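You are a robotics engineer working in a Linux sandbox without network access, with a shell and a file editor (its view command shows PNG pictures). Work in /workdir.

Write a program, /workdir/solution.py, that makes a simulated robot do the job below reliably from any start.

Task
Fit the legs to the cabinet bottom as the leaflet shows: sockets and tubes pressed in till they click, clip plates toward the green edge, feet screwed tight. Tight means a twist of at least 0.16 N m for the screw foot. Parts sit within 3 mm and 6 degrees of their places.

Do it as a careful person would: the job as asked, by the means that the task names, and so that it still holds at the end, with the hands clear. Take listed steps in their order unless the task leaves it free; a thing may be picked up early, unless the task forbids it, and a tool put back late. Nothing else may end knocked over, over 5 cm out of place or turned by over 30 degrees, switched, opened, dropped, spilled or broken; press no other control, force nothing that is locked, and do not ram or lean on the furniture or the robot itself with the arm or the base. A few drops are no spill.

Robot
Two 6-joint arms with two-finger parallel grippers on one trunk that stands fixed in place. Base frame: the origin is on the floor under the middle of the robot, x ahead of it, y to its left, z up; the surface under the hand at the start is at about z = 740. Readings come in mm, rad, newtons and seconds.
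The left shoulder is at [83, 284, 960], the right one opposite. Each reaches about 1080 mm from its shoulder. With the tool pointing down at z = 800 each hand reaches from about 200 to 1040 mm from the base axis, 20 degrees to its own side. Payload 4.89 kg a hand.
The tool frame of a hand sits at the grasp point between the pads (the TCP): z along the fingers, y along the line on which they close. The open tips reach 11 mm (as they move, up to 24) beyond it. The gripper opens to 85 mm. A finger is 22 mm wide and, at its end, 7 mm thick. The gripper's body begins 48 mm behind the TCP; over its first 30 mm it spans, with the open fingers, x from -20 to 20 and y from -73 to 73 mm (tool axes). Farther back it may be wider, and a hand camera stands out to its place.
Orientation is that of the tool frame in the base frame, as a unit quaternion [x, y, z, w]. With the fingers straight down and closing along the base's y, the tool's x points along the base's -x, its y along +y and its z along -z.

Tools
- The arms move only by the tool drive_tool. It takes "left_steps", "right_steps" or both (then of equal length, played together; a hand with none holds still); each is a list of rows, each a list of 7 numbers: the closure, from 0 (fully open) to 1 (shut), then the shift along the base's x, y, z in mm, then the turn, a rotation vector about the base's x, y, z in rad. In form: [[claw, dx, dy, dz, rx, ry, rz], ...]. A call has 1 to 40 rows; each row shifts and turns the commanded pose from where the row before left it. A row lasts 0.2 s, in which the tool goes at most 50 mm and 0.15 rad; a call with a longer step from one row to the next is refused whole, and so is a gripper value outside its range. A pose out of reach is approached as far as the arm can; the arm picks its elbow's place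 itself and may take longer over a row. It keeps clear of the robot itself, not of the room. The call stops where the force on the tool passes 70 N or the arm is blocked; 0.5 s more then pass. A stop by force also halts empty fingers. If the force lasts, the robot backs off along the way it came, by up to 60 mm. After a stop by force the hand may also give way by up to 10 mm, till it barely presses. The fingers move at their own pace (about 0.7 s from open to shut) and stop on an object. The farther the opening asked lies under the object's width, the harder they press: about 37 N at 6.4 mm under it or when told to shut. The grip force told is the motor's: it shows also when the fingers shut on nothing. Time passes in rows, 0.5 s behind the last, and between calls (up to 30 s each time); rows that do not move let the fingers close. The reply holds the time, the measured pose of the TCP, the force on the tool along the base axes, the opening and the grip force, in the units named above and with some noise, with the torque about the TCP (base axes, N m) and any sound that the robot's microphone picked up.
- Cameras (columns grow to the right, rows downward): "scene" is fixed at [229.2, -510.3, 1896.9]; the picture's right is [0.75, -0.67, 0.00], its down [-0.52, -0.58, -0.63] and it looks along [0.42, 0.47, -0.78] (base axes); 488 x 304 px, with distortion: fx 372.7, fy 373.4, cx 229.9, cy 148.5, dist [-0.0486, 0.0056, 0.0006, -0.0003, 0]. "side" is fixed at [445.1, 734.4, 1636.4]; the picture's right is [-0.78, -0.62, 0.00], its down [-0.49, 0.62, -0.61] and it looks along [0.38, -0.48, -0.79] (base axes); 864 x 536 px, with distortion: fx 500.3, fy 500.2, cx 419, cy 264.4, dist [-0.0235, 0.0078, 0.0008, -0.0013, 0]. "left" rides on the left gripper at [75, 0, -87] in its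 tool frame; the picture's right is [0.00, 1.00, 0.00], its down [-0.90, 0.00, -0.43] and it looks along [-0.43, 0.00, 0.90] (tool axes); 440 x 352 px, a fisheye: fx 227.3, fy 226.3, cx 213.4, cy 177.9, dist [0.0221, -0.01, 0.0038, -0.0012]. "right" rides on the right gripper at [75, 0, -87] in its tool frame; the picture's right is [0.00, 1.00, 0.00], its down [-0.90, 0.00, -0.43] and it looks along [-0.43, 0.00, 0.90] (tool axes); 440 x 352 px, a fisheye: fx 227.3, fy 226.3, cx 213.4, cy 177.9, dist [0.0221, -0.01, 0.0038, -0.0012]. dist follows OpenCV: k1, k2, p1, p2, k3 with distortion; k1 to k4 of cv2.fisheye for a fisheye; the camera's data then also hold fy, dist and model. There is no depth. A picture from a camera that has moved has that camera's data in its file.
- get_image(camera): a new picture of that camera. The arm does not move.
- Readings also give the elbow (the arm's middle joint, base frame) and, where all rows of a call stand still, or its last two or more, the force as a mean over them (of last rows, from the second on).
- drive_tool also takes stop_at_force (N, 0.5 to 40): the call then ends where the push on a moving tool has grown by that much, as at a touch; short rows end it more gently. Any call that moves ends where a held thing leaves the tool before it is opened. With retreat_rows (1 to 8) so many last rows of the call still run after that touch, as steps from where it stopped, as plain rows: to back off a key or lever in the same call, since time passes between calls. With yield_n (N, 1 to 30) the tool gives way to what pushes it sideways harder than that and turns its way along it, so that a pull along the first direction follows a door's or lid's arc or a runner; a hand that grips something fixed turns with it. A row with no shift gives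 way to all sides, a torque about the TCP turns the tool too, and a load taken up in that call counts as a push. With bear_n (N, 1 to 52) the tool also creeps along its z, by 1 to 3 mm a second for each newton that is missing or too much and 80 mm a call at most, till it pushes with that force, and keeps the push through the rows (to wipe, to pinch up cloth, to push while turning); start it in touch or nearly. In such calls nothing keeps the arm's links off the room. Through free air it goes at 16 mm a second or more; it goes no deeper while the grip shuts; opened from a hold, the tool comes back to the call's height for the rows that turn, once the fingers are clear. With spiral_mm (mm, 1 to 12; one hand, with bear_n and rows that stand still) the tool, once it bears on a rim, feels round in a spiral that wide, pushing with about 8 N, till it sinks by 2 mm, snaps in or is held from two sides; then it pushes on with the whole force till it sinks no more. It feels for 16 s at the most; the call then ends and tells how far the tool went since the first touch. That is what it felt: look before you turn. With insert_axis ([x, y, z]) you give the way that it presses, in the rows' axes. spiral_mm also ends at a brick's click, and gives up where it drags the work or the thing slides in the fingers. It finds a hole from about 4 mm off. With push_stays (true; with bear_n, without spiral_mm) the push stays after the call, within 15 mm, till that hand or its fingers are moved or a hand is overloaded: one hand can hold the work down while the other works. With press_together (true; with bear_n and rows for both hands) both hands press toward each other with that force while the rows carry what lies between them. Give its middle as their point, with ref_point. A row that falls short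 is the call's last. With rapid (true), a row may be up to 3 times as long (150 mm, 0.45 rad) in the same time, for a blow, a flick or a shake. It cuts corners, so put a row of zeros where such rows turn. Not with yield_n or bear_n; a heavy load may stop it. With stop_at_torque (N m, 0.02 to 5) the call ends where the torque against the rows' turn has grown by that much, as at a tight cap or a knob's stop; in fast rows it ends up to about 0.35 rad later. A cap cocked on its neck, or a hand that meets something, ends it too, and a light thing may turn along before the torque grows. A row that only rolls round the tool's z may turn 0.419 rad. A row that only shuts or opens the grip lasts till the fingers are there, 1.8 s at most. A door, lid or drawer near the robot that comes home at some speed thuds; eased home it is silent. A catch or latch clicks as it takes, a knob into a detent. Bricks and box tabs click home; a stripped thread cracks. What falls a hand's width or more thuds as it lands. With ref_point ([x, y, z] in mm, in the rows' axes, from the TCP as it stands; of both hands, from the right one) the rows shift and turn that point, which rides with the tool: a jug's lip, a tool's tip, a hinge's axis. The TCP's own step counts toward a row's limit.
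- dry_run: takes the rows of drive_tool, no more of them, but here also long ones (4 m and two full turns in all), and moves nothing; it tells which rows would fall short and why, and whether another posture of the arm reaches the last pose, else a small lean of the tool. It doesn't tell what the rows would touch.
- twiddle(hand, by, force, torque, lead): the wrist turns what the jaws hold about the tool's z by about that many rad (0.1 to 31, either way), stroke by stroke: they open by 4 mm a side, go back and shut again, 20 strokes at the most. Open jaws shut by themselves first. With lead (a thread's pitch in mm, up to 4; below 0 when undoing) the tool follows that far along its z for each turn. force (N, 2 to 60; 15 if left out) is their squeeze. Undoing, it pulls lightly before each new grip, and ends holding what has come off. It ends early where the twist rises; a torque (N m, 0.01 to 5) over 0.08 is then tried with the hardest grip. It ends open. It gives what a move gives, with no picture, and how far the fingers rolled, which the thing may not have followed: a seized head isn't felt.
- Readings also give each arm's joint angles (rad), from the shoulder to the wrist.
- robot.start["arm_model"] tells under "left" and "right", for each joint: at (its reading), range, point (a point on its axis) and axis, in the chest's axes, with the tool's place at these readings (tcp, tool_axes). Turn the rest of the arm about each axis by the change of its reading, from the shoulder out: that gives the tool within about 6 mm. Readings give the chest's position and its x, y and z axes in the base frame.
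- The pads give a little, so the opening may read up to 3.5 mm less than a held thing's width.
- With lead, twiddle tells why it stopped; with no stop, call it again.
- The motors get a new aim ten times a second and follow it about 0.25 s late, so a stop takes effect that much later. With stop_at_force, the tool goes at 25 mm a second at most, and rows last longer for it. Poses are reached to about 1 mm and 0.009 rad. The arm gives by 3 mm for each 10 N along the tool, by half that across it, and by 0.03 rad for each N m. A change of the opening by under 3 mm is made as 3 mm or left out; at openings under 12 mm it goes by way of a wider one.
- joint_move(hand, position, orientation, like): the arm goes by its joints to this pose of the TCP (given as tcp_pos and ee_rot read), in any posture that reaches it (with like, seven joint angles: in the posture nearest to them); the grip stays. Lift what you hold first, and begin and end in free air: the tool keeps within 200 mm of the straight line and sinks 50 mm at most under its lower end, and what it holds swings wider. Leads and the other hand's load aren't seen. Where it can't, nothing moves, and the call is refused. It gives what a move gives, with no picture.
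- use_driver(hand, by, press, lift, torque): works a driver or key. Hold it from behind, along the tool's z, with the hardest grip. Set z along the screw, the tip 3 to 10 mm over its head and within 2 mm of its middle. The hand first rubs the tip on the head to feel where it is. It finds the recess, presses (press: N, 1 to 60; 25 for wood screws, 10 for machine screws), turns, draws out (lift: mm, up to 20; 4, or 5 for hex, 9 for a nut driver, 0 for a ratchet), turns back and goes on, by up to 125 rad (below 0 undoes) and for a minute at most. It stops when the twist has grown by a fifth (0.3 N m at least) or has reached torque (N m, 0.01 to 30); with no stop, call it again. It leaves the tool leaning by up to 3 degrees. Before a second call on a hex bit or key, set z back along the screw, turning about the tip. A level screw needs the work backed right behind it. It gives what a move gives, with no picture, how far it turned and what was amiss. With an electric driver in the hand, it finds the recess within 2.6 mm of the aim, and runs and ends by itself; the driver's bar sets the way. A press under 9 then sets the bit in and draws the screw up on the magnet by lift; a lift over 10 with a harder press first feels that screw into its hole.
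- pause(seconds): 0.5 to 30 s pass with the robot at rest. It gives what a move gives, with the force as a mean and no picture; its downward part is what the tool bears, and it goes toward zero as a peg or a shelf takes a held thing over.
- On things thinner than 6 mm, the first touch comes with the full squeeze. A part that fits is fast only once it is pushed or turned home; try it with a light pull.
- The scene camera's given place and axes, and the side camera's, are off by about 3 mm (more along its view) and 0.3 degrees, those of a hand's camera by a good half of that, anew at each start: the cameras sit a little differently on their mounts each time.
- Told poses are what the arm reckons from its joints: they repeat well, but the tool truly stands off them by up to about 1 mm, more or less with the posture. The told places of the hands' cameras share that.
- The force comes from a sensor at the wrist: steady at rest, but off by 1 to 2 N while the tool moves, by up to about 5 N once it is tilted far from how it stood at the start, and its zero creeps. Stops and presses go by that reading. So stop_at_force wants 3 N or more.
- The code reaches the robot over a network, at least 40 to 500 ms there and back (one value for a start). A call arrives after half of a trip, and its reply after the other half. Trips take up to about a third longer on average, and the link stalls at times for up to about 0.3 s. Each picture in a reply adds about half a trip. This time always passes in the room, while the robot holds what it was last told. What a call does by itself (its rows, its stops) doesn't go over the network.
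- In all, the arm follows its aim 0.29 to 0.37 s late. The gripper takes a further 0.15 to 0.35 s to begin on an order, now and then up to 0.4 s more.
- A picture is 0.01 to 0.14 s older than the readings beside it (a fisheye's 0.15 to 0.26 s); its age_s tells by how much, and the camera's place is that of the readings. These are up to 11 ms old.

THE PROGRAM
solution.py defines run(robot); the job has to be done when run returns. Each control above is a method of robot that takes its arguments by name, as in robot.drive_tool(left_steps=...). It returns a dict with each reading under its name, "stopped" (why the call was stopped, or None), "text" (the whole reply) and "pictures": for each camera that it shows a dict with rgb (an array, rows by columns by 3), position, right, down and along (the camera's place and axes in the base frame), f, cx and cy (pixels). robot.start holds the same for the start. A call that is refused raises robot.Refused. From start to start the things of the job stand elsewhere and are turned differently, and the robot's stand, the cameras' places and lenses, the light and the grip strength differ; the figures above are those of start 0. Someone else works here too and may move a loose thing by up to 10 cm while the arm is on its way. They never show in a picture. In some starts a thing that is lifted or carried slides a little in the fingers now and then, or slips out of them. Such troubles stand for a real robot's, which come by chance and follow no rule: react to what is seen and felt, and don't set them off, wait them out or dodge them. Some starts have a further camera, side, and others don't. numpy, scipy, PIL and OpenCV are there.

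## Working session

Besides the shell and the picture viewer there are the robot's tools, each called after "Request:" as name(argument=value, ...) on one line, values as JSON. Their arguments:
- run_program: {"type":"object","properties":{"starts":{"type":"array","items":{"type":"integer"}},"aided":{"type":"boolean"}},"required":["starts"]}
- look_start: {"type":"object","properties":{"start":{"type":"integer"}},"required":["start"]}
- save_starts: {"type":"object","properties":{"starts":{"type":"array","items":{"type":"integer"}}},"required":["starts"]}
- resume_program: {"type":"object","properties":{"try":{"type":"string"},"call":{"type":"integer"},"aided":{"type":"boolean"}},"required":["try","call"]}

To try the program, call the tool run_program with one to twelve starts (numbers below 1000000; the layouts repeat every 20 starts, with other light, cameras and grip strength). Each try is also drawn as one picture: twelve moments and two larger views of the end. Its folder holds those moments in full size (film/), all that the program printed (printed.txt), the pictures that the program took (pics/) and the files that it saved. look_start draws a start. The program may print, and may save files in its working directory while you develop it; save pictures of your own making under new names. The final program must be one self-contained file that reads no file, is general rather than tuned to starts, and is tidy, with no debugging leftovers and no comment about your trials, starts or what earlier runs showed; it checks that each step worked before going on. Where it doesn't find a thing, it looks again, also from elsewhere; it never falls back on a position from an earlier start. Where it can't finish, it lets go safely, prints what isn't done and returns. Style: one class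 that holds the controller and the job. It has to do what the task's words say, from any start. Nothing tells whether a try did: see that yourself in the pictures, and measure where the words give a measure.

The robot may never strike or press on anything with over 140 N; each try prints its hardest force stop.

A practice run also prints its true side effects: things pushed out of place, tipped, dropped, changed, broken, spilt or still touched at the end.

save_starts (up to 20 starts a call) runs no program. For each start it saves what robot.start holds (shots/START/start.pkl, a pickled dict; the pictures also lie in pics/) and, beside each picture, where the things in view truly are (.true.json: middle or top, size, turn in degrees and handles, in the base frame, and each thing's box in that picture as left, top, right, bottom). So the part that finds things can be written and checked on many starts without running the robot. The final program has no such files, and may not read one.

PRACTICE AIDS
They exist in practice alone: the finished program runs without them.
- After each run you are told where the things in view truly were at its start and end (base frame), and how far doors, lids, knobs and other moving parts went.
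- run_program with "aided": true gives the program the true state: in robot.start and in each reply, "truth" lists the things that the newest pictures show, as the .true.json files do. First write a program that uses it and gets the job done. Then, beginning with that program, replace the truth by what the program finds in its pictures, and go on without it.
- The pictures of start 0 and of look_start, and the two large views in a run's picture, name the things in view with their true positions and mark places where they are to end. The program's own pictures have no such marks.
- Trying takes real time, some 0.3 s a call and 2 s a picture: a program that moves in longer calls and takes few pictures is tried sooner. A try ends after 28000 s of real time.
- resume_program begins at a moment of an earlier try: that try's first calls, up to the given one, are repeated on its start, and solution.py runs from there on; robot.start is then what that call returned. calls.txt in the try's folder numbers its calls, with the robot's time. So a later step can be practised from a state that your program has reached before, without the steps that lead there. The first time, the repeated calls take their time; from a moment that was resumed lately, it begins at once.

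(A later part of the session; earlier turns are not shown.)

View /tmp/a.png

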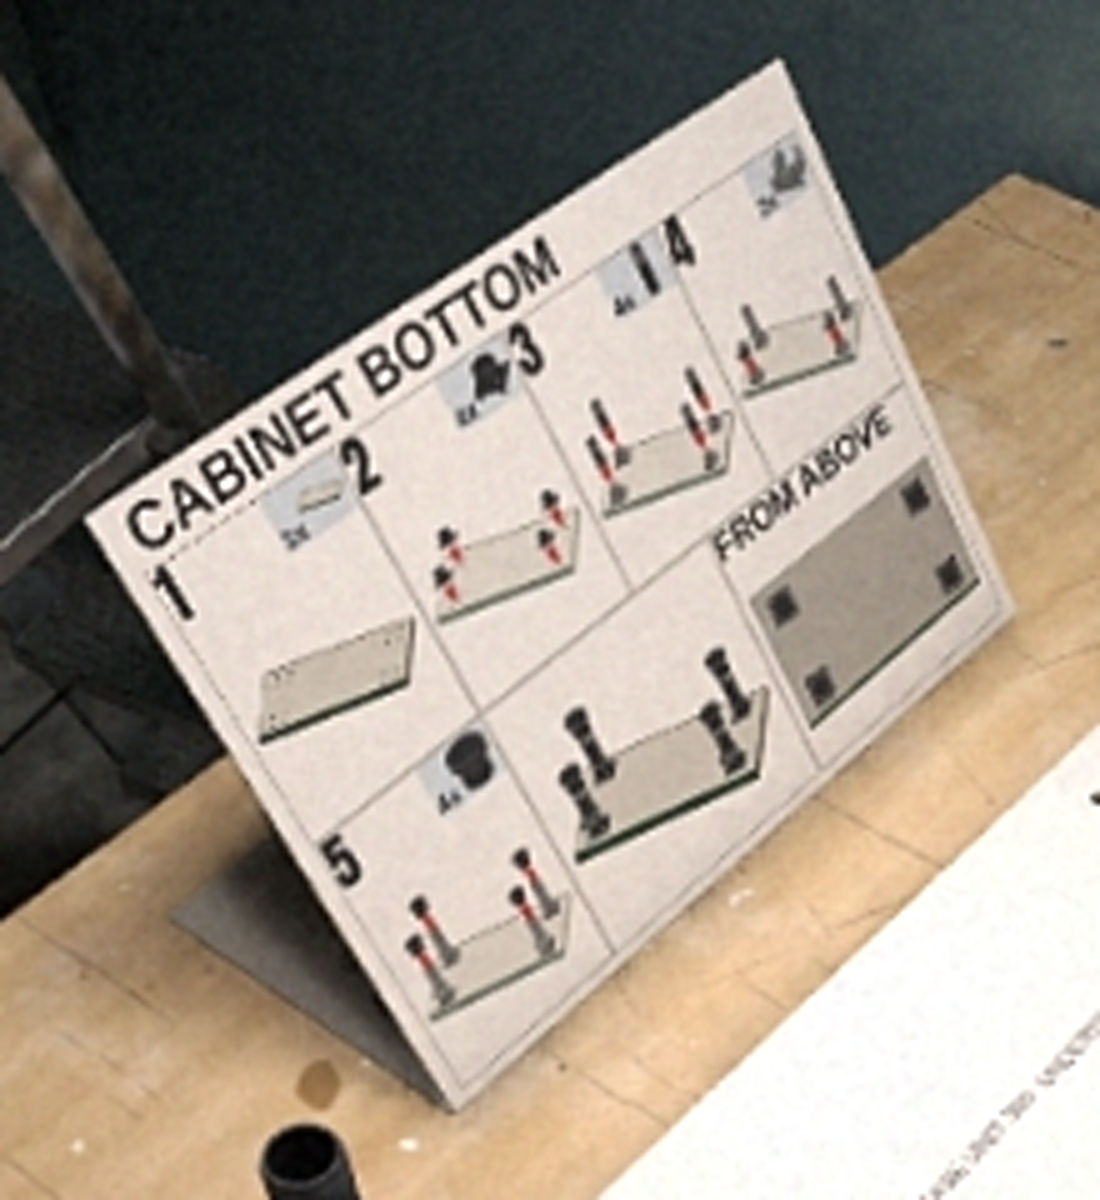

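View /tmp/b.png

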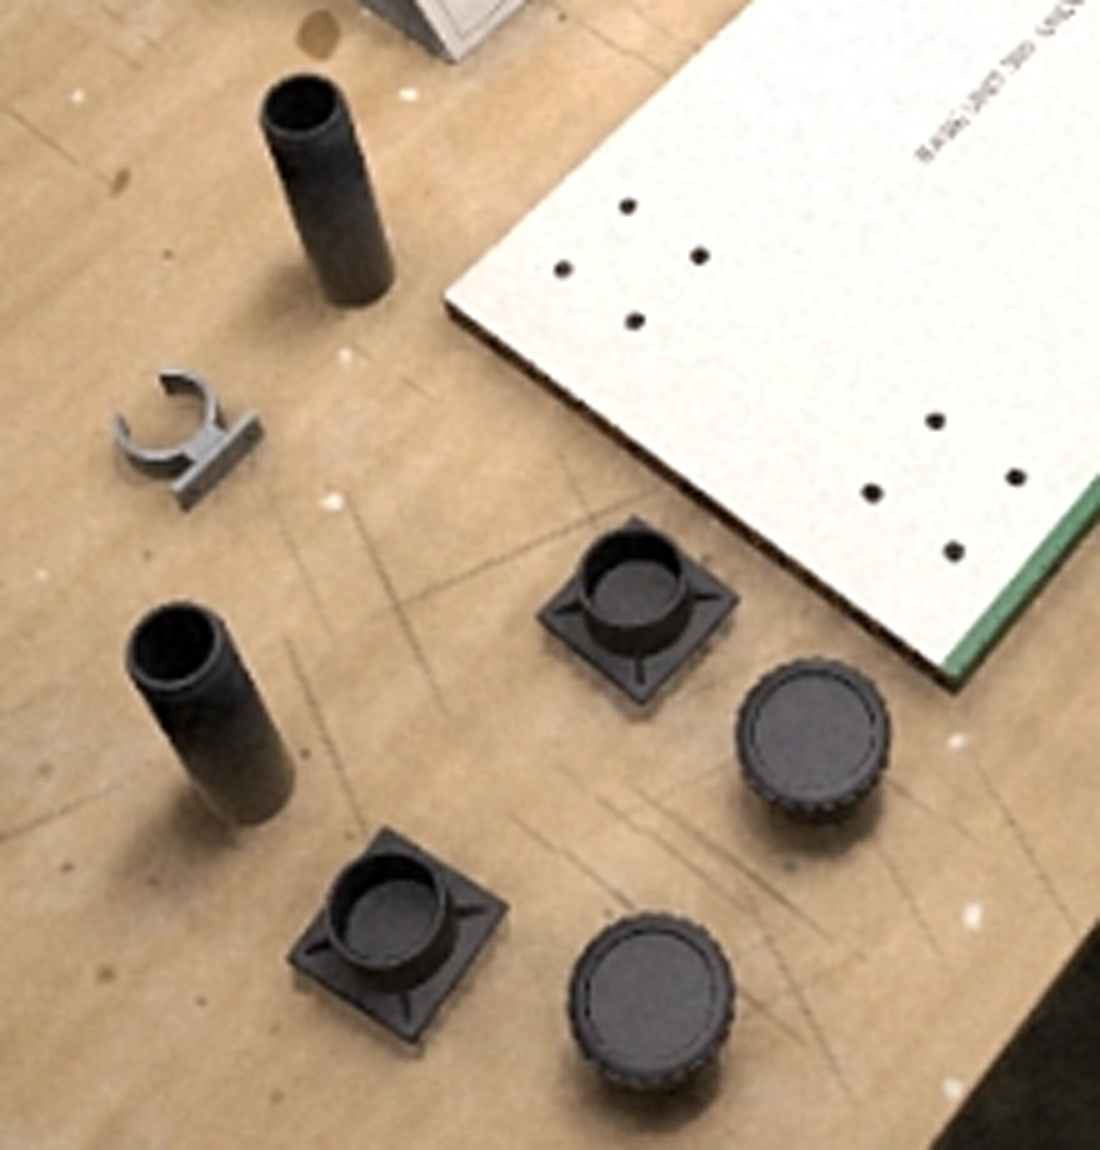

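```bash
cd /workdir && python3 -c "
import pickle, json, glob
import numpy as np
A={}
for s in range(20):
    d=pickle.load(open(f'shots/{s}/start.pkl','rb'))
    th={}
    for f in glob.glob(f'shots/{s}/pics/*.true.json'):
        for t in json.load(open(f))['things']:
            th[(t['name'],tuple(t['centre']))]=t
    print('start',s,d['left_tcp_pos'],d['right_tcp_pos'],list(d['pictures']),len(th),[ (t['centre'],t['yaw'],t['size']) for t in th.values() if 'panel' in t['name']])
    for k,t in th.items():
        A.setdefault((t['name'],t['centre'][1]>175),[]).append(t['centre']+[t['yaw'],t['tilt']]+t['size'])
    P=[(t['name'],np.array(t['centre'][:2])) for t in th.values() if 'panel' not in t['name']]
    ds=sorted((round(float(np.linalg.norm(a[1]-b[1]))),a[0],b[0]) for i,a in enumerate(P) for b in P[:i])
    print('      ',ds[:3])
for k in sorted(A):
    a=np.array(A[k]); print(k,len(a),a.min(0),a.max(0))
"
python3 -c "
import cv2, numpy as np
for cam in ['side','scene']:
  ims=[]
  for s in range(20):
    im=cv2.imread(f'/workdir/shots/{s}/pics/000_{cam}.png')
    im=cv2.resize(im,(488,304),interpolation=cv2.INTER_AREA); cv2.putText(im,str(s),(5,20),0,0.7,(0,255,255),2); ims.append(im)
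  cv2.imwrite(f'/tmp/{cam}.png',np.vstack([np.hstack(ims[i:i+4]) for i in range(0,20,4)]))
"
```

```text
start 0 [512.7, 361.4, 987.7] [559.7, -30.2, 1004.7] ['scene', 'right', 'left', 'side'] 15 [([794.0, 175.0, 749.0], -90.0, [500.0, 266.0, 18.0])]
       [(77, 'leg tube', 'kickboard clip'), (85, 'leg tube', 'peg socket'), (88, 'leg tube', 'peg socket')]
start 1 [653.2, 411.7, 1041.2] [556.8, -60.8, 1055.6] ['scene', 'right', 'left', 'side'] 15 [([794.0, 175.0, 749.0], -90.0, [500.0, 266.0, 18.0])]
       [(78, 'leg tube', 'leg tube'), (86, 'screw foot', 'peg socket'), (93, 'leg tube', 'kickboard clip')]
start 2 [480.2, 410.9, 988.8] [610.9, -115.3, 1041.0] ['scene', 'right', 'left', 'side'] 14 []
       [(79, 'screw foot', 'peg socket'), (90, 'leg tube', 'kickboard clip'), (98, 'leg tube', 'leg tube')]
start 3 [524.5, 371.7, 1085.3] [613.1, -83.0, 991.5] ['scene', 'right', 'left', 'side'] 15 [([794.0, 175.0, 749.0], -90.0, [500.0, 266.0, 18.0])]
       [(80, 'peg socket', 'kickboard clip'), (81, 'screw foot', 'peg socket'), (87, 'peg socket', 'peg socket')]
start 4 [648.9, 454.2, 995.7] [656.0, -57.5, 981.1] ['scene', 'right', 'left', 'side'] 15 [([794.0, 175.0, 749.0], -90.0, [500.0, 266.0, 18.0])]
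       [(65, 'leg tube', 'kickboard clip'), (78, 'screw foot', 'peg socket'), (79, 'leg tube', 'leg tube')]
start 5 [567.7, 444.0, 1052.5] [621.1, -31.6, 989.7] ['scene', 'right', 'left', 'side'] 15 [([794.0, 175.0, 749.0], -90.0, [500.0, 266.0, 18.0])]
       [(83, 'peg socket', 'kickboard clip'), (86, 'leg tube', 'leg tube'), (88, 'screw foot', 'screw foot')]
start 6 [540.0, 463.2, 1027.9] [554.5, -80.5, 1043.0] ['scene', 'right', 'left', 'side'] 14 []
       [(76, 'leg tube', 'peg socket'), (83, 'peg socket', 'kickboard clip'), (86, 'screw foot', 'peg socket')]
start 7 [570.7, 358.4, 1009.0] [617.4, -92.5, 1024.5] ['scene', 'right', 'left', 'side'] 15 [([794.0, 175.0, 749.0], -90.0, [500.0, 266.0, 18.0])]
       [(77, 'screw foot', 'screw foot'), (79, 'leg tube', 'peg socket'), (79, 'screw foot', 'peg socket')]
start 8 [637.9, 434.3, 1046.1] [603.2, -127.9, 995.4] ['scene', 'right', 'left', 'side'] 15 [([794.0, 175.0, 749.0], -90.0, [500.0, 266.0, 18.0])]
       [(73, 'leg tube', 'kickboard clip'), (85, 'peg socket', 'kickboard clip'), (94, 'screw foot', 'screw foot')]
start 9 [582.1, 391.1, 1048.5] [318.2, -468.3, 992.9] ['scene', 'right', 'left', 'side'] 15 [([794.0, 175.0, 749.0], -90.0, [500.0, 266.0, 18.0])]
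       [(79, 'leg tube', 'kickboard clip'), (85, 'leg tube', 'kickboard clip'), (95, 'leg tube', 'kickboard clip')]
start 10 [514.7, 348.2, 1052.6] [555.7, -72.2, 1015.1] ['scene', 'right', 'left', 'side'] 15 [([794.0, 175.0, 749.0], -90.0, [500.0, 266.0, 18.0])]
       [(76, 'peg socket', 'peg socket'), (77, 'leg tube', 'kickboard clip'), (78, 'leg tube', 'kickboard clip')]
start 11 [548.3, 383.0, 1022.1] [559.9, -34.2, 1043.6] ['scene', 'right', 'left', 'side'] 15 [([794.0, 175.0, 749.0], -90.0, [500.0, 266.0, 18.0])]
       [(76, 'leg tube', 'kickboard clip'), (79, 'leg tube', 'kickboard clip'), (90, 'screw foot', 'peg socket')]
start 12 [563.0, 466.7, 1003.7] [555.2, -76.2, 1088.1] ['scene', 'right', 'left', 'side'] 14 []
       [(77, 'screw foot', 'peg socket'), (87, 'screw foot', 'peg socket'), (92, 'peg socket', 'peg socket')]
start 13 [509.9, 315.7, 1039.6] [559.0, -43.2, 995.1] ['scene', 'right', 'left', 'side'] 15 [([794.0, 175.0, 749.0], -90.0, [500.0, 266.0, 18.0])]
       [(62, 'leg tube', 'leg tube'), (87, 'screw foot', 'peg socket'), (94, 'peg socket', 'kickboard clip')]
start 14 [497.8, 460.6, 1055.1] [632.1, -149.4, 1030.6] ['scene', 'right', 'left', 'side'] 14 []
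       [(75, 'leg tube', 'kickboard clip'), (77, 'leg tube', 'kickboard clip'), (83, 'leg tube', 'peg socket')]
start 15 [547.4, 381.9, 996.3] [601.2, -56.5, 1045.0] ['scene', 'right', 'left', 'side'] 15 [([794.0, 175.0, 749.0], -90.0, [500.0, 266.0, 18.0])]
       [(61, 'leg tube', 'leg tube'), (70, 'leg tube', 'kickboard clip'), (73, 'leg tube', 'kickboard clip')]
start 16 [509.5, 473.6, 1054.7] [552.9, -92.7, 1041.0] ['scene', 'right', 'left', 'side'] 14 []
       [(64, 'leg tube', 'kickboard clip'), (83, 'leg tube', 'peg socket'), (84, 'leg tube', 'kickboard clip')]
start 17 [525.7, 437.2, 1021.6] [557.1, -62.8, 1054.1] ['scene', 'right', 'left', 'side'] 14 []
       [(88, 'peg socket', 'kickboard clip'), (88, 'peg socket', 'kickboard clip'), (103, 'screw foot', 'screw foot')]
start 18 [642.0, 485.5, 1040.2] [559.7, -28.4, 998.1] ['scene', 'right', 'left', 'side'] 15 [([794.0, 175.0, 749.0], -90.0, [500.0, 266.0, 18.0])]
       [(80, 'leg tube', 'leg tube'), (83, 'leg tube', 'kickboard clip'), (89, 'screw foot', 'peg socket')]
start 19 [461.2, 406.0, 1016.1] [620.1, -129.5, 986.2] ['scene', 'right', 'left', 'side'] 15 [([794.0, 175.0, 749.0], -90.0, [500.0, 266.0, 18.0])]
       [(64, 'leg tube', 'leg tube'), (77, 'leg tube', 'kickboard clip'), (81, 'peg socket', 'kickboard clip')]
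('cabinet bottom panel', False) 14 [794. 175. 749. -90.   0. 500. 266.  18.] [794. 175. 749. -90.   0. 500. 266.  18.]
('kickboard clip', False) 20 [ 796. -223.  749.  -98.    0.   44.   47.   18.] [978. -60. 749. -33.   0.  44.  47.  18.]
('kickboard clip', True) 20 [ 832.  470.  749. -145.    0.   44.   47.   18.] [968. 590. 749. -81.   0.  44.  47.  18.]
('leg tube', False) 40 [ 849. -286.  802. -127.    0.   34.   34.  124.] [1039.  -24.  802.  -55.    0.   34.   34.  124.]
('leg tube', True) 40 [ 839.  377.  802. -128.    0.   34.   34.  124.] [1051.  652.  802.  -53.    0.   34.   34.  124.]
('peg socket', False) 40 [ 720. -289.  760. -119.    0.   56.   56.   40.] [ 875. -121.  760.  -40.    0.   56.   56.   40.]
('peg socket', True) 40 [ 715.  474.  760. -127.    0.   56.   56.   40.] [848. 640. 760. -65.   0.  56.  56.  40.]
('screw foot', False) 40 [ 618. -286.  760. -122.    0.   56.   56.   40.] [ 693. -121.  760.  -57.    0.   56.   56.   40.]
('screw foot', True) 40 [ 629.  469.  760. -122.    0.   56.   56.   40.] [695. 633. 760. -56.   0.  56.  56.  40.]
```

View /tmp/side.png

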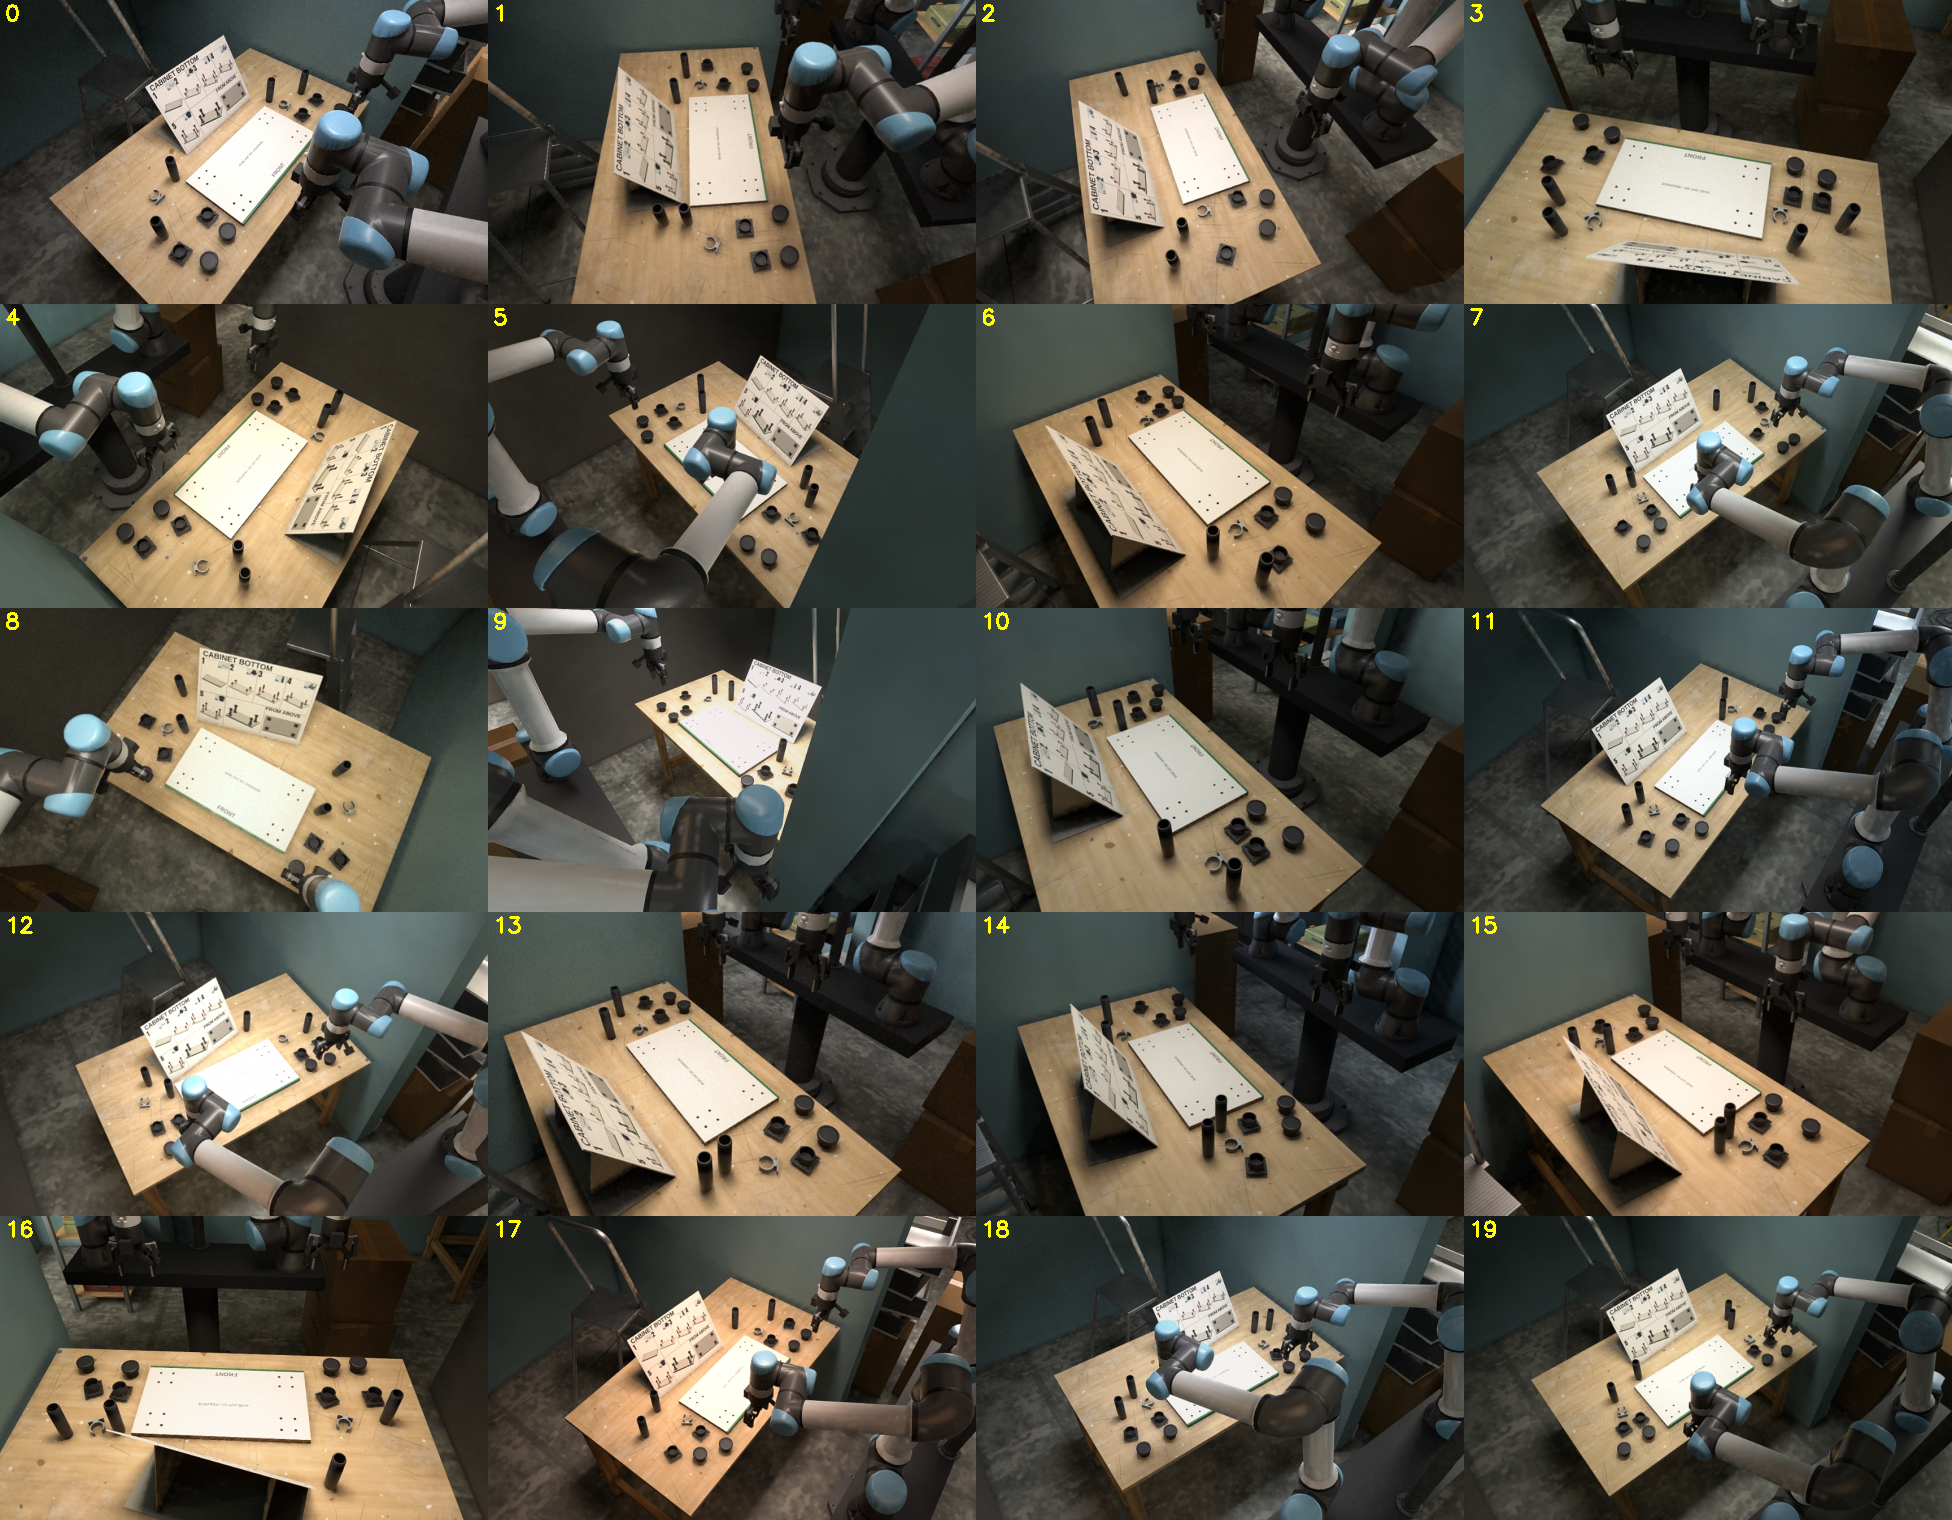

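View /tmp/scene.png

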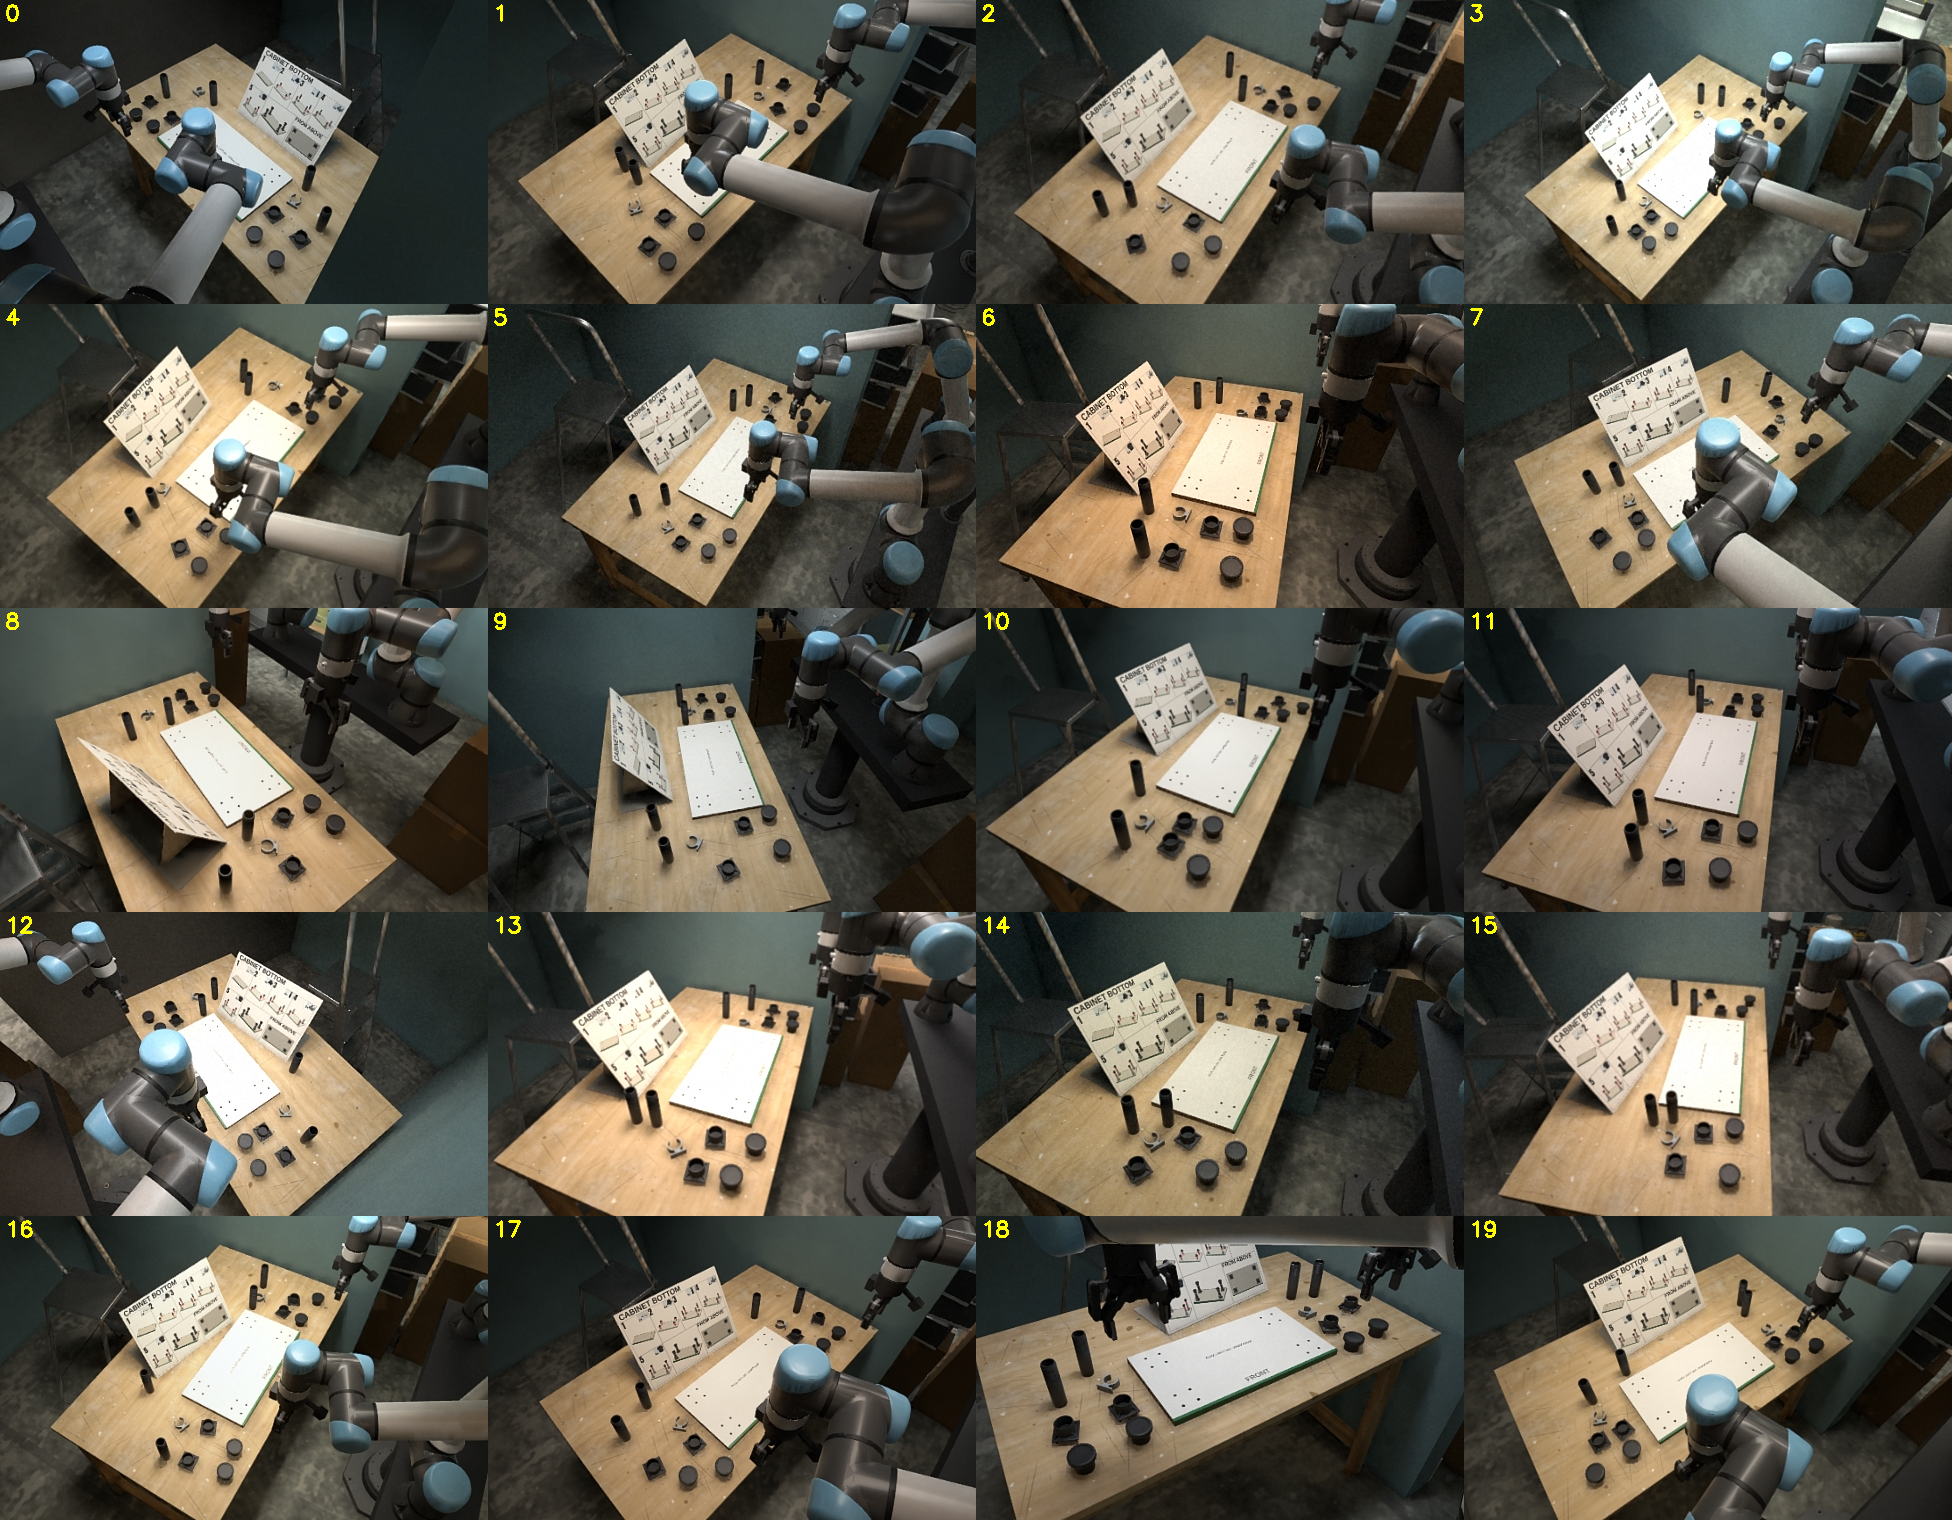

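```bash
cd /workdir && mkdir -p dev && cat > solution.py <<'EOF'
import numpy as np, pickle, time
from scipy.spatial.transform import Rotation as Rot
DOWN=Rot.from_quat([0,1,0,0])
class P:
    def __init__(s,r):
        s.r=r; s.last=r.start; s.n=0
        s.cmd={h:(np.array(r.start[h+'_tcp_pos'],float),Rot.from_quat(r.start[h+'_ee_rot'])) for h in ('left','right')}
    def move(s,h,p,R,claw=0,**k):
        p0,R0=s.cmd[h]; d=np.array(p,float)-p0; rv=(R*R0.inv()).as_rotvec()
        n=int(max(1,np.ceil(np.linalg.norm(d)/45),np.ceil(np.linalg.norm(rv)/0.14)))
        rows=[[claw,*(d/n),*(rv/n)]]*n+[[claw,0,0,0,0,0,0]]*2
        t=time.time()
        s.last=s.r.drive_tool(**{h+'_steps':[[float(x) for x in r] for r in rows]},**k)
        s.cmd[h]=(np.array(p,float),R)
        print('move',h,np.round(p,1),s.last[h+'_tcp_pos'],s.last[h+'_ee_rot'],s.last['stopped'],list(s.last.get('pictures',{})),s.last['time_s'],round(time.time()-t,2))
        return s.last
    def look(s,h,name):
        t=time.time()
        r=s.r.get_image(camera=h)
        pickle.dump(r,open(f'{name}.pkl','wb'))
        print(name,round(time.time()-t,2))
        return r
def ori(yaw=0,pitch=0): return Rot.from_euler('z',yaw,degrees=True)*Rot.from_euler('y',-pitch,degrees=True)*DOWN
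def run(robot):
    print(robot.start['text']); print(robot.start.get('truth'))
    print([a for a in dir(robot) if not a.startswith('_')])
    p=P(robot)
    r=p.move('right',[560,-200,1050],ori())
    print(r['text']); print({k:v for k,v in r.items() if k not in('text','pictures')})
    p.move('left',[800,250,1050],ori(0,50))
    r=p.look('left','leaf0'); print(r['text'])
    p.move('left',[960,280,1000],ori(0,50)); p.look('left','leaf1')
    p.move('left',[960,130,1000],ori(0,50)); p.look('left','leaf2')
    p.move('left',[1010,100,1020],ori(0,55)); p.look('left','leaf3')
    p.move('left',[900,200,920],ori(0,50)); p.look('left','leaf4')
    p.move('left',[800,300,1000],ori(0,0)); p.look('left','ov0')
    p.move('left',[800,540,1000],ori(0,0)); p.look('left','ov1')
    p.move('left',[850,540,950],ori(0,-20)); p.look('left','ov2')
    p.move('left',[774,475,830],ori(0,0)); p.look('left','sock0')
    p.move('left',[774,475,795],ori(0,0)); p.look('left','sock1')
    p.move('left',[684,480,800],ori(0,0)); p.look('left','foot0')
    p.move('left',[684,480,920],ori(0,0))
    p.move('left',[971,435,900],ori(0,0)); p.look('left','tube0')
    p.move('left',[968,545,920],ori(0,0)); p.look('left','clip0')
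    p.move('left',[968,545,790],ori(0,0)); p.look('left','clip1')
    p.move('left',[968,545,950],ori(0,0))
    p.move('left',[710,380,950],ori(0,0))
    p.move('left',[710,380,800],ori(0,0)); p.look('left','holes0')
    p.move('left',[710,380,1000],ori(0,0))
EOF
```

```text
(no output)
```

Request:
run_program(starts=[0], aided=true)

```text
start 0: the program ran to its end; ended at 54 s after 35 calls; force stops 1, the hardest at 87 N; side effects: none; picture: runs/002_start0/film.png
truly, at the start (base frame, mm): kickboard clip middle [968.0, 532.0, 749.0], turned -88.0 degrees; kickboard clip middle [864.0, -144.0, 749.0], turned -79.0 degrees; peg socket middle [774.0, 475.0, 760.0], turned -91.0 degrees; leg tube middle [971.0, 435.0, 802.0], turned -89.0 degrees; screw foot middle [684.0, 480.0, 760.0], turned -69.0 degrees; peg socket middle [767.0, -133.0, 760.0], turned -99.0 degrees; leg tube middle [940.0, -131.0, 802.0], turned -124.0 degrees; screw foot middle [658.0, -148.0, 760.0], turned -100.0 degrees; peg socket middle [758.0, 618.0, 760.0], turned -83.0 degrees; leg tube middle [843.0, 612.0, 802.0], turned -128.0 degrees; screw foot middle [668.0, 584.0, 760.0], turned -74.0 degrees; peg socket middle [765.0, -257.0, 760.0], turned -101.0 degrees; leg tube middle [852.0, -272.0, 802.0], turned -93.0 degrees; screw foot middle [648.0, -256.0, 760.0], turned -88.0 degrees; cabinet bottom panel middle [794.0, 175.0, 749.0], turned -90.0 degrees
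truly, at the end (base frame, mm): kickboard clip middle [968.0, 532.0, 749.0], turned -88.0 degrees; kickboard clip middle [864.0, -144.0, 749.0], turned -79.0 degrees; peg socket middle [774.0, 475.0, 760.0], turned -91.0 degrees; leg tube middle [972.0, 433.0, 802.0], turned -89.0 degrees; screw foot middle [684.0, 480.0, 760.0], turned -69.0 degrees; peg socket middle [767.0, -133.0, 760.0], turned -99.0 degrees; leg tube middle [940.0, -131.0, 802.0], turned -124.0 degrees; screw foot middle [658.0, -148.0, 760.0], turned -100.0 degrees; peg socket middle [758.0, 618.0, 760.0], turned -83.0 degrees; leg tube middle [843.0, 612.0, 802.0], turned -128.0 degrees; screw foot middle [668.0, 584.0, 760.0], turned -74.0 degrees; peg socket middle [765.0, -257.0, 760.0], turned -101.0 degrees; leg tube middle [852.0, -272.0, 802.0], turned -93.0 degrees; screw foot middle [648.0, -256.0, 760.0], turned -88.0 degrees; cabinet bottom panel middle [794.0, 175.0, 749.0], turned -90.0 degrees
': 'leg tube', 'centre': [852.0, -272.0, 802.0], 'size': [34.0, 34.0, 124.0], 'yaw': -93.0, 'tilt': 0, 'foot_top_z': [740.0, 864.0]}, {'name': 'screw foot', 'centre': [648.0, -256.0, 760.0], 'size': [56.0, 56.0, 40.0], 'yaw': -88.0, 'tilt': 0, 'foot_top_z': [740.0, 780.0]}, {'name': 'cabinet bottom panel', 'centre': [794.0, 175.0, 749.0], 'size': [500.0, 266.0, 18.0], 'yaw': -90.0, 'tilt': 0, 'foot_top_z': [740.0, 758.0]}]}
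move left [ 800  250 1050] [799.3, 249.7, 1050.1] [0.0, 0.907, 0.0, 0.422] None [] 4.9 1.26
leaf0 0.77
taken
move left [ 960  280 1000] [959.6, 280.4, 999.6] [0.0, 0.907, 0.0, 0.422] None [] 7.7 1.37
leaf1 0.66
move left [ 960  130 1000] [959.7, 129.7, 1000.0] [0.0, 0.907, 0.0, 0.422] None [] 10.4 1.12
leaf2 0.81
move left [1010  100 1020] [1009.4, 100.4, 1019.4] [0.0, 0.887, -0.001, 0.462] None [] 12.8 1.08
leaf3 0.67
move left [900 200 920] [899.9, 200.1, 920.0] [0.001, 0.906, -0.001, 0.422] None [] 15.6 1.22
leaf4 0.79
move left [ 800  300 1000] [799.2, 300.3, 999.7] [0.001, 1.0, 0.0, 0.001] None [] 19.0 1.55
ov0 0.72
move left [ 800  540 1000] [799.3, 540.6, 1000.0] [0.001, 1.0, 0.0, 0.001] None [] 22.2 1.42
ov1 0.91
move left [850 540 950] [850.3, 540.1, 949.4] [0.001, 0.985, -0.001, -0.173] None [] 24.9 1.16
ov2 0.7
move left [774 475 830] [773.6, 475.5, 829.8] [0.0, 1.0, 0.001, 0.001] None [] 27.8 1.36
sock0 0.82
move left [774 475 795] [773.7, 475.7, 794.3] [0.0, 1.0, 0.001, 0.001] None [] 30.0 0.91
sock1 0.69
move left [684 480 800] [683.8, 480.3, 799.9] [0.0, 1.0, 0.001, 0.001] None [] 32.6 1.15
foot0 0.66
move left [684 480 920] [683.4, 480.2, 919.9] [0.0, 1.0, 0.001, 0.001] None [] 35.2 1.14
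move left [971 435 900] [967.2, 435.6, 899.6] [0.001, 1.0, 0.001, 0.002] None [] 37.8 1.27
tube0 0.7
move left [968 545 920] [962.9, 497.7, 910.1] [0.0, 1.0, -0.003, 0.004] None [] 39.8 0.9
clip0 0.67
move left [968 545 790] [967.6, 506.4, 847.3] [0.002, 0.999, -0.025, 0.023] stopped in row 5 (left hand): the force on the tool passed its limit at 87 N (the readings are from after the stop); the commanded pose is now the measured one [] 43.1 1.85
clip1 0.76
move left [968 545 950] [965.5, 505.6, 935.0] [0.002, 0.999, -0.021, 0.024] None [] 45.2 1.36
move left [710 380 950] [706.9, 340.6, 935.7] [0.002, 0.999, -0.02, 0.025] None [] 48.3 1.66
move left [710 380 800] [707.3, 340.6, 785.5] [0.002, 0.999, -0.02, 0.025] None [] 50.5 0.99
holes0 0.85
move left [ 710  380 1000] [707.1, 340.6, 985.5] [0.002, 0.999, -0.02, 0.025] None [] 53.5 1.21
```

```bash
cd /workdir && ls runs/002_start0 runs/002_start0/*/ | head -100; cat runs/002_start0/calls.txt | head -20; head -c 6000 runs/002_start0/printed.txt | cut -c1-600
cat > dev/mont.py <<'EOF'
import sys,pickle,cv2,numpy as np
def load(f):
    if f.endswith('.pkl'):
        r=pickle.load(open(f,'rb')); p=list(r['pictures'].values())[0] if 'pictures' in r else r
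        return cv2.cvtColor(p['rgb'],cv2.COLOR_RGB2BGR)
    return cv2.imread(f)
out,cols,sc=sys.argv[1],int(sys.argv[2]),float(sys.argv[3]); rot=False
fs=sys.argv[4:]
if fs[0]=='rot': rot=True; fs=fs[1:]
ims=[]
for f in fs:
    im=load(f)
    if rot: im=im[::-1,::-1].copy()
    im=cv2.resize(im,None,fx=sc,fy=sc,interpolation=cv2.INTER_CUBIC if sc>1 else cv2.INTER_AREA)
    cv2.putText(im,f.split('/')[-1][:-4],(4,14),0,0.5,(0,255,255),1); ims.append(im)
H=max(i.shape[0] for i in ims); W=max(i.shape[1] for i in ims)
ims=[cv2.copyMakeBorder(i,0,H-i.shape[0],0,W-i.shape[1],0) for i in ims]
while len(ims)%cols: ims.append(np.zeros_like(ims[0]))
cv2.imwrite(out,np.vstack([np.hstack(ims[i:i+cols]) for i in range(0,len(ims),cols)]))
EOF
cd runs/002_start0; D=$(dirname $(find . -name leaf0.pkl)); python3 /workdir/dev/mont.py /tmp/a.png 2 2 rot $D/leaf1.pkl $D/leaf2.pkl $D/leaf3.pkl $D/leaf4.pkl; python3 /workdir/dev/mont.py /tmp/b.png 3 1.5 $D/ov?.pkl $D/sock?.pkl $D/foot0.pkl $D/tube0.pkl $D/clip0.pkl $D/holes0.pkl
```

```text
runs/002_start0:
calls.txt
clip0.pkl
clip1.pkl
film
film.png
foot0.pkl
holes0.pkl
leaf0.pkl
leaf1.pkl
leaf2.pkl
leaf3.pkl
leaf4.pkl
ov0.pkl
ov1.pkl
ov2.pkl
pics
printed.txt
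sock0.pkl
sock1.pkl
solution.py
tube0.pkl

runs/002_start0/film/:
00_0s.png
01_5s.png
02_10s.png
03_16s.png
04_22s.png
05_28s.png
06_28s.png
07_33s.png
08_38s.png
09_43s.png
10_51s.png
11_54s.png

runs/002_start0/pics/:
000_left.json
000_left.png
000_right.json
000_right.png
000_scene.json
000_scene.png
000_side.json
000_side.png
003_left.json
003_left.png
006_left.json
006_left.png
009_left.json
009_left.png
011_left.json
011_left.png
014_left.json
014_left.png
016_left.json
016_left.png
019_left.json
019_left.png
021_left.json
021_left.png
024_left.json
024_left.png
026_left.json
026_left.png
028_left.json
028_left.png
032_left.json
032_left.png
035_left.json
035_left.png
037_left.json
037_left.png
043_left.json
043_left.png
1 2.1 s drive_tool
2 4.9 s drive_tool
3 5.2 s get_image
4 7.7 s drive_tool
5 8.0 s get_image
6 10.4 s drive_tool
7 10.8 s get_image
8 12.8 s drive_tool
9 13.2 s get_image
10 15.6 s drive_tool
11 15.9 s get_image
12 19.0 s drive_tool
13 19.3 s get_image
14 22.2 s drive_tool
15 22.5 s get_image
16 24.9 s drive_tool
17 25.2 s get_image
18 27.8 s drive_tool
19 28.2 s get_image
20 30.0 s drive_tool
time_s: 0.0
left_tcp_pos: [512.7, 361.4, 987.7]
left_ee_rot: [0.0, 1.0, 0.0, 0.0]
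left_contact_force: [0.0, 0.0, 0.0]
left_ft_torque: [0.0, 0.0, 0.0]
left_width: 85.1
left_gripper_force: 0.0
left_joint angles: [-0.169, -0.056, 0.0, 2.032, 1.976, 1.571, -0.169]
left_elbow: [37.8, 408.9, 1384.1]
right_tcp_pos: [559.7, -30.2, 1004.7]
right_ee_rot: [0.0, 1.0, 0.0, 0.0]
right_contact_force: [0.0, 0.0, 0.0]
right_ft_torque: [0.0, 0.0, 0.0]
right_width: 85.1
right_gripper_force: 0.0
right_joint angles: [0.45, 0.346, 0.0, 1.518, 1.864, 1.571, 0.449]
right_elbow: [187.0, -350.8, 1360.0]
chest position: [-0.1, 0.2, 960.0]
chest axes: [[1.0, 0.0, 0.0], [0.0, 1.0, 0.0], [0.0, 0.0, 1.0]]
[{'name': 'kickboard clip', 'centre': [968.0, 532.0, 749.0], 'size': [44.0, 47.0, 18.0], 'yaw': -88.0, 'tilt': 0, 'foot_top_z': [740.0, 758.0]}, {'name': 'kickboard clip', 'centre': [864.0, -144.0, 749.0], 'size': [44.0, 47.0, 18.0], 'yaw': -79.0, 'tilt': 0, 'foot_top_z': [740.0, 758.0]}, {'name': 'peg socket', 'centre': [774.0, 475.0, 760.0], 'size': [56.0, 56.0, 40.0], 'yaw': -91.0, 'tilt': 0, 'foot_top_z': [740.0, 780.0]}, {'name': 'leg tube', 'centre': [971.0, 435.0, 802.0], 'size': [34.0, 34.0, 124.0], 'yaw': -89.0, 'tilt': 0, 'foot_top_z': [740.0, 864.0]}, {'name': 'screw foot', 'centre'
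['Refused', 'start']
move right [ 560 -200 1050] [560.1, -200.5, 1049.8] [0.0, 1.0, 0.0, 0.0] None [] 2.1 1.02
time_s: 2.1
left_tcp_pos: [512.8, 361.3, 987.7]
left_ee_rot: [0.0, 1.0, 0.0, 0.0]
left_contact_force: [-0.4, 0.2, 0.2]
left_mean force: [-0.21, 0.21, -0.09]
left_ft_torque: [-0.03, -0.04, 0.0]
left_width: 85.1
left_gripper_force: 0.1
left_joint angles: [-0.169, -0.056, 0.0, 2.032, 1.976, 1.571, -0.169]
left_elbow: [37.8, 408.9, 1384.1]
right_tcp_pos: [560.1, -200.5, 1049.8]
right_ee_rot: [0.0, 1.0, 0.0, 0.0]
right_contact_force: [-0.1, 0.2, -0.2]
right_mean force: [-0.44, -0.48, -0.46]
right_ft_torque: [-0.02, -0.02, 0.0]
right_width: 85.1
right_gripper_force: 0.0
right_joint angles: [0.166, 0.113, 0.0, 1.691, 1.805, 1.571, 0.166]
right_elbow: [105.9, -405.1, 1382.0]
right joints allow a turn about the tool's z of: [2.793, -3.142]
chest position: [-0.1, 0.2, 960.0]
chest axes: [[1.0, 0.0, 0.0], [0.0, 1.0, 0.0], [0.0, 0.0, 1.0]]
{'stopped': None, 'time_s': 2.1, 'left_tcp_pos': [512.8, 361.3, 987.7], 'left_ee_rot': [0.0, 1.0, 0.0, 0.0], 'left_contact_force': [-0.4, 0.2, 0.2], 'left_mean force': [-0.21, 0.21, -0.09], 'left_ft_torque': [-0.03, -0.04, 0.0], 'left_width': 85.1, 'left_gripper_force': 0.1, 'left_joint angles': [-0.169, -0.056, 0.0, 2.032, 1.976, 1.571, -0.169], 'left_elbow': [37.8, 408.9, 1384.1], 'right_tcp_pos': [560.1, -200.5, 1049.8], 'right_ee_rot': [0.0, 1.0, 0.0, 0.0], 'right_contact_force': [-0.1, 0.2, -0.2], 'right_mean force': [-0.44, -0.48, -0.46], 'right_ft_torque': [-0.02, -0.02, 0.0], 'right_wi
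```

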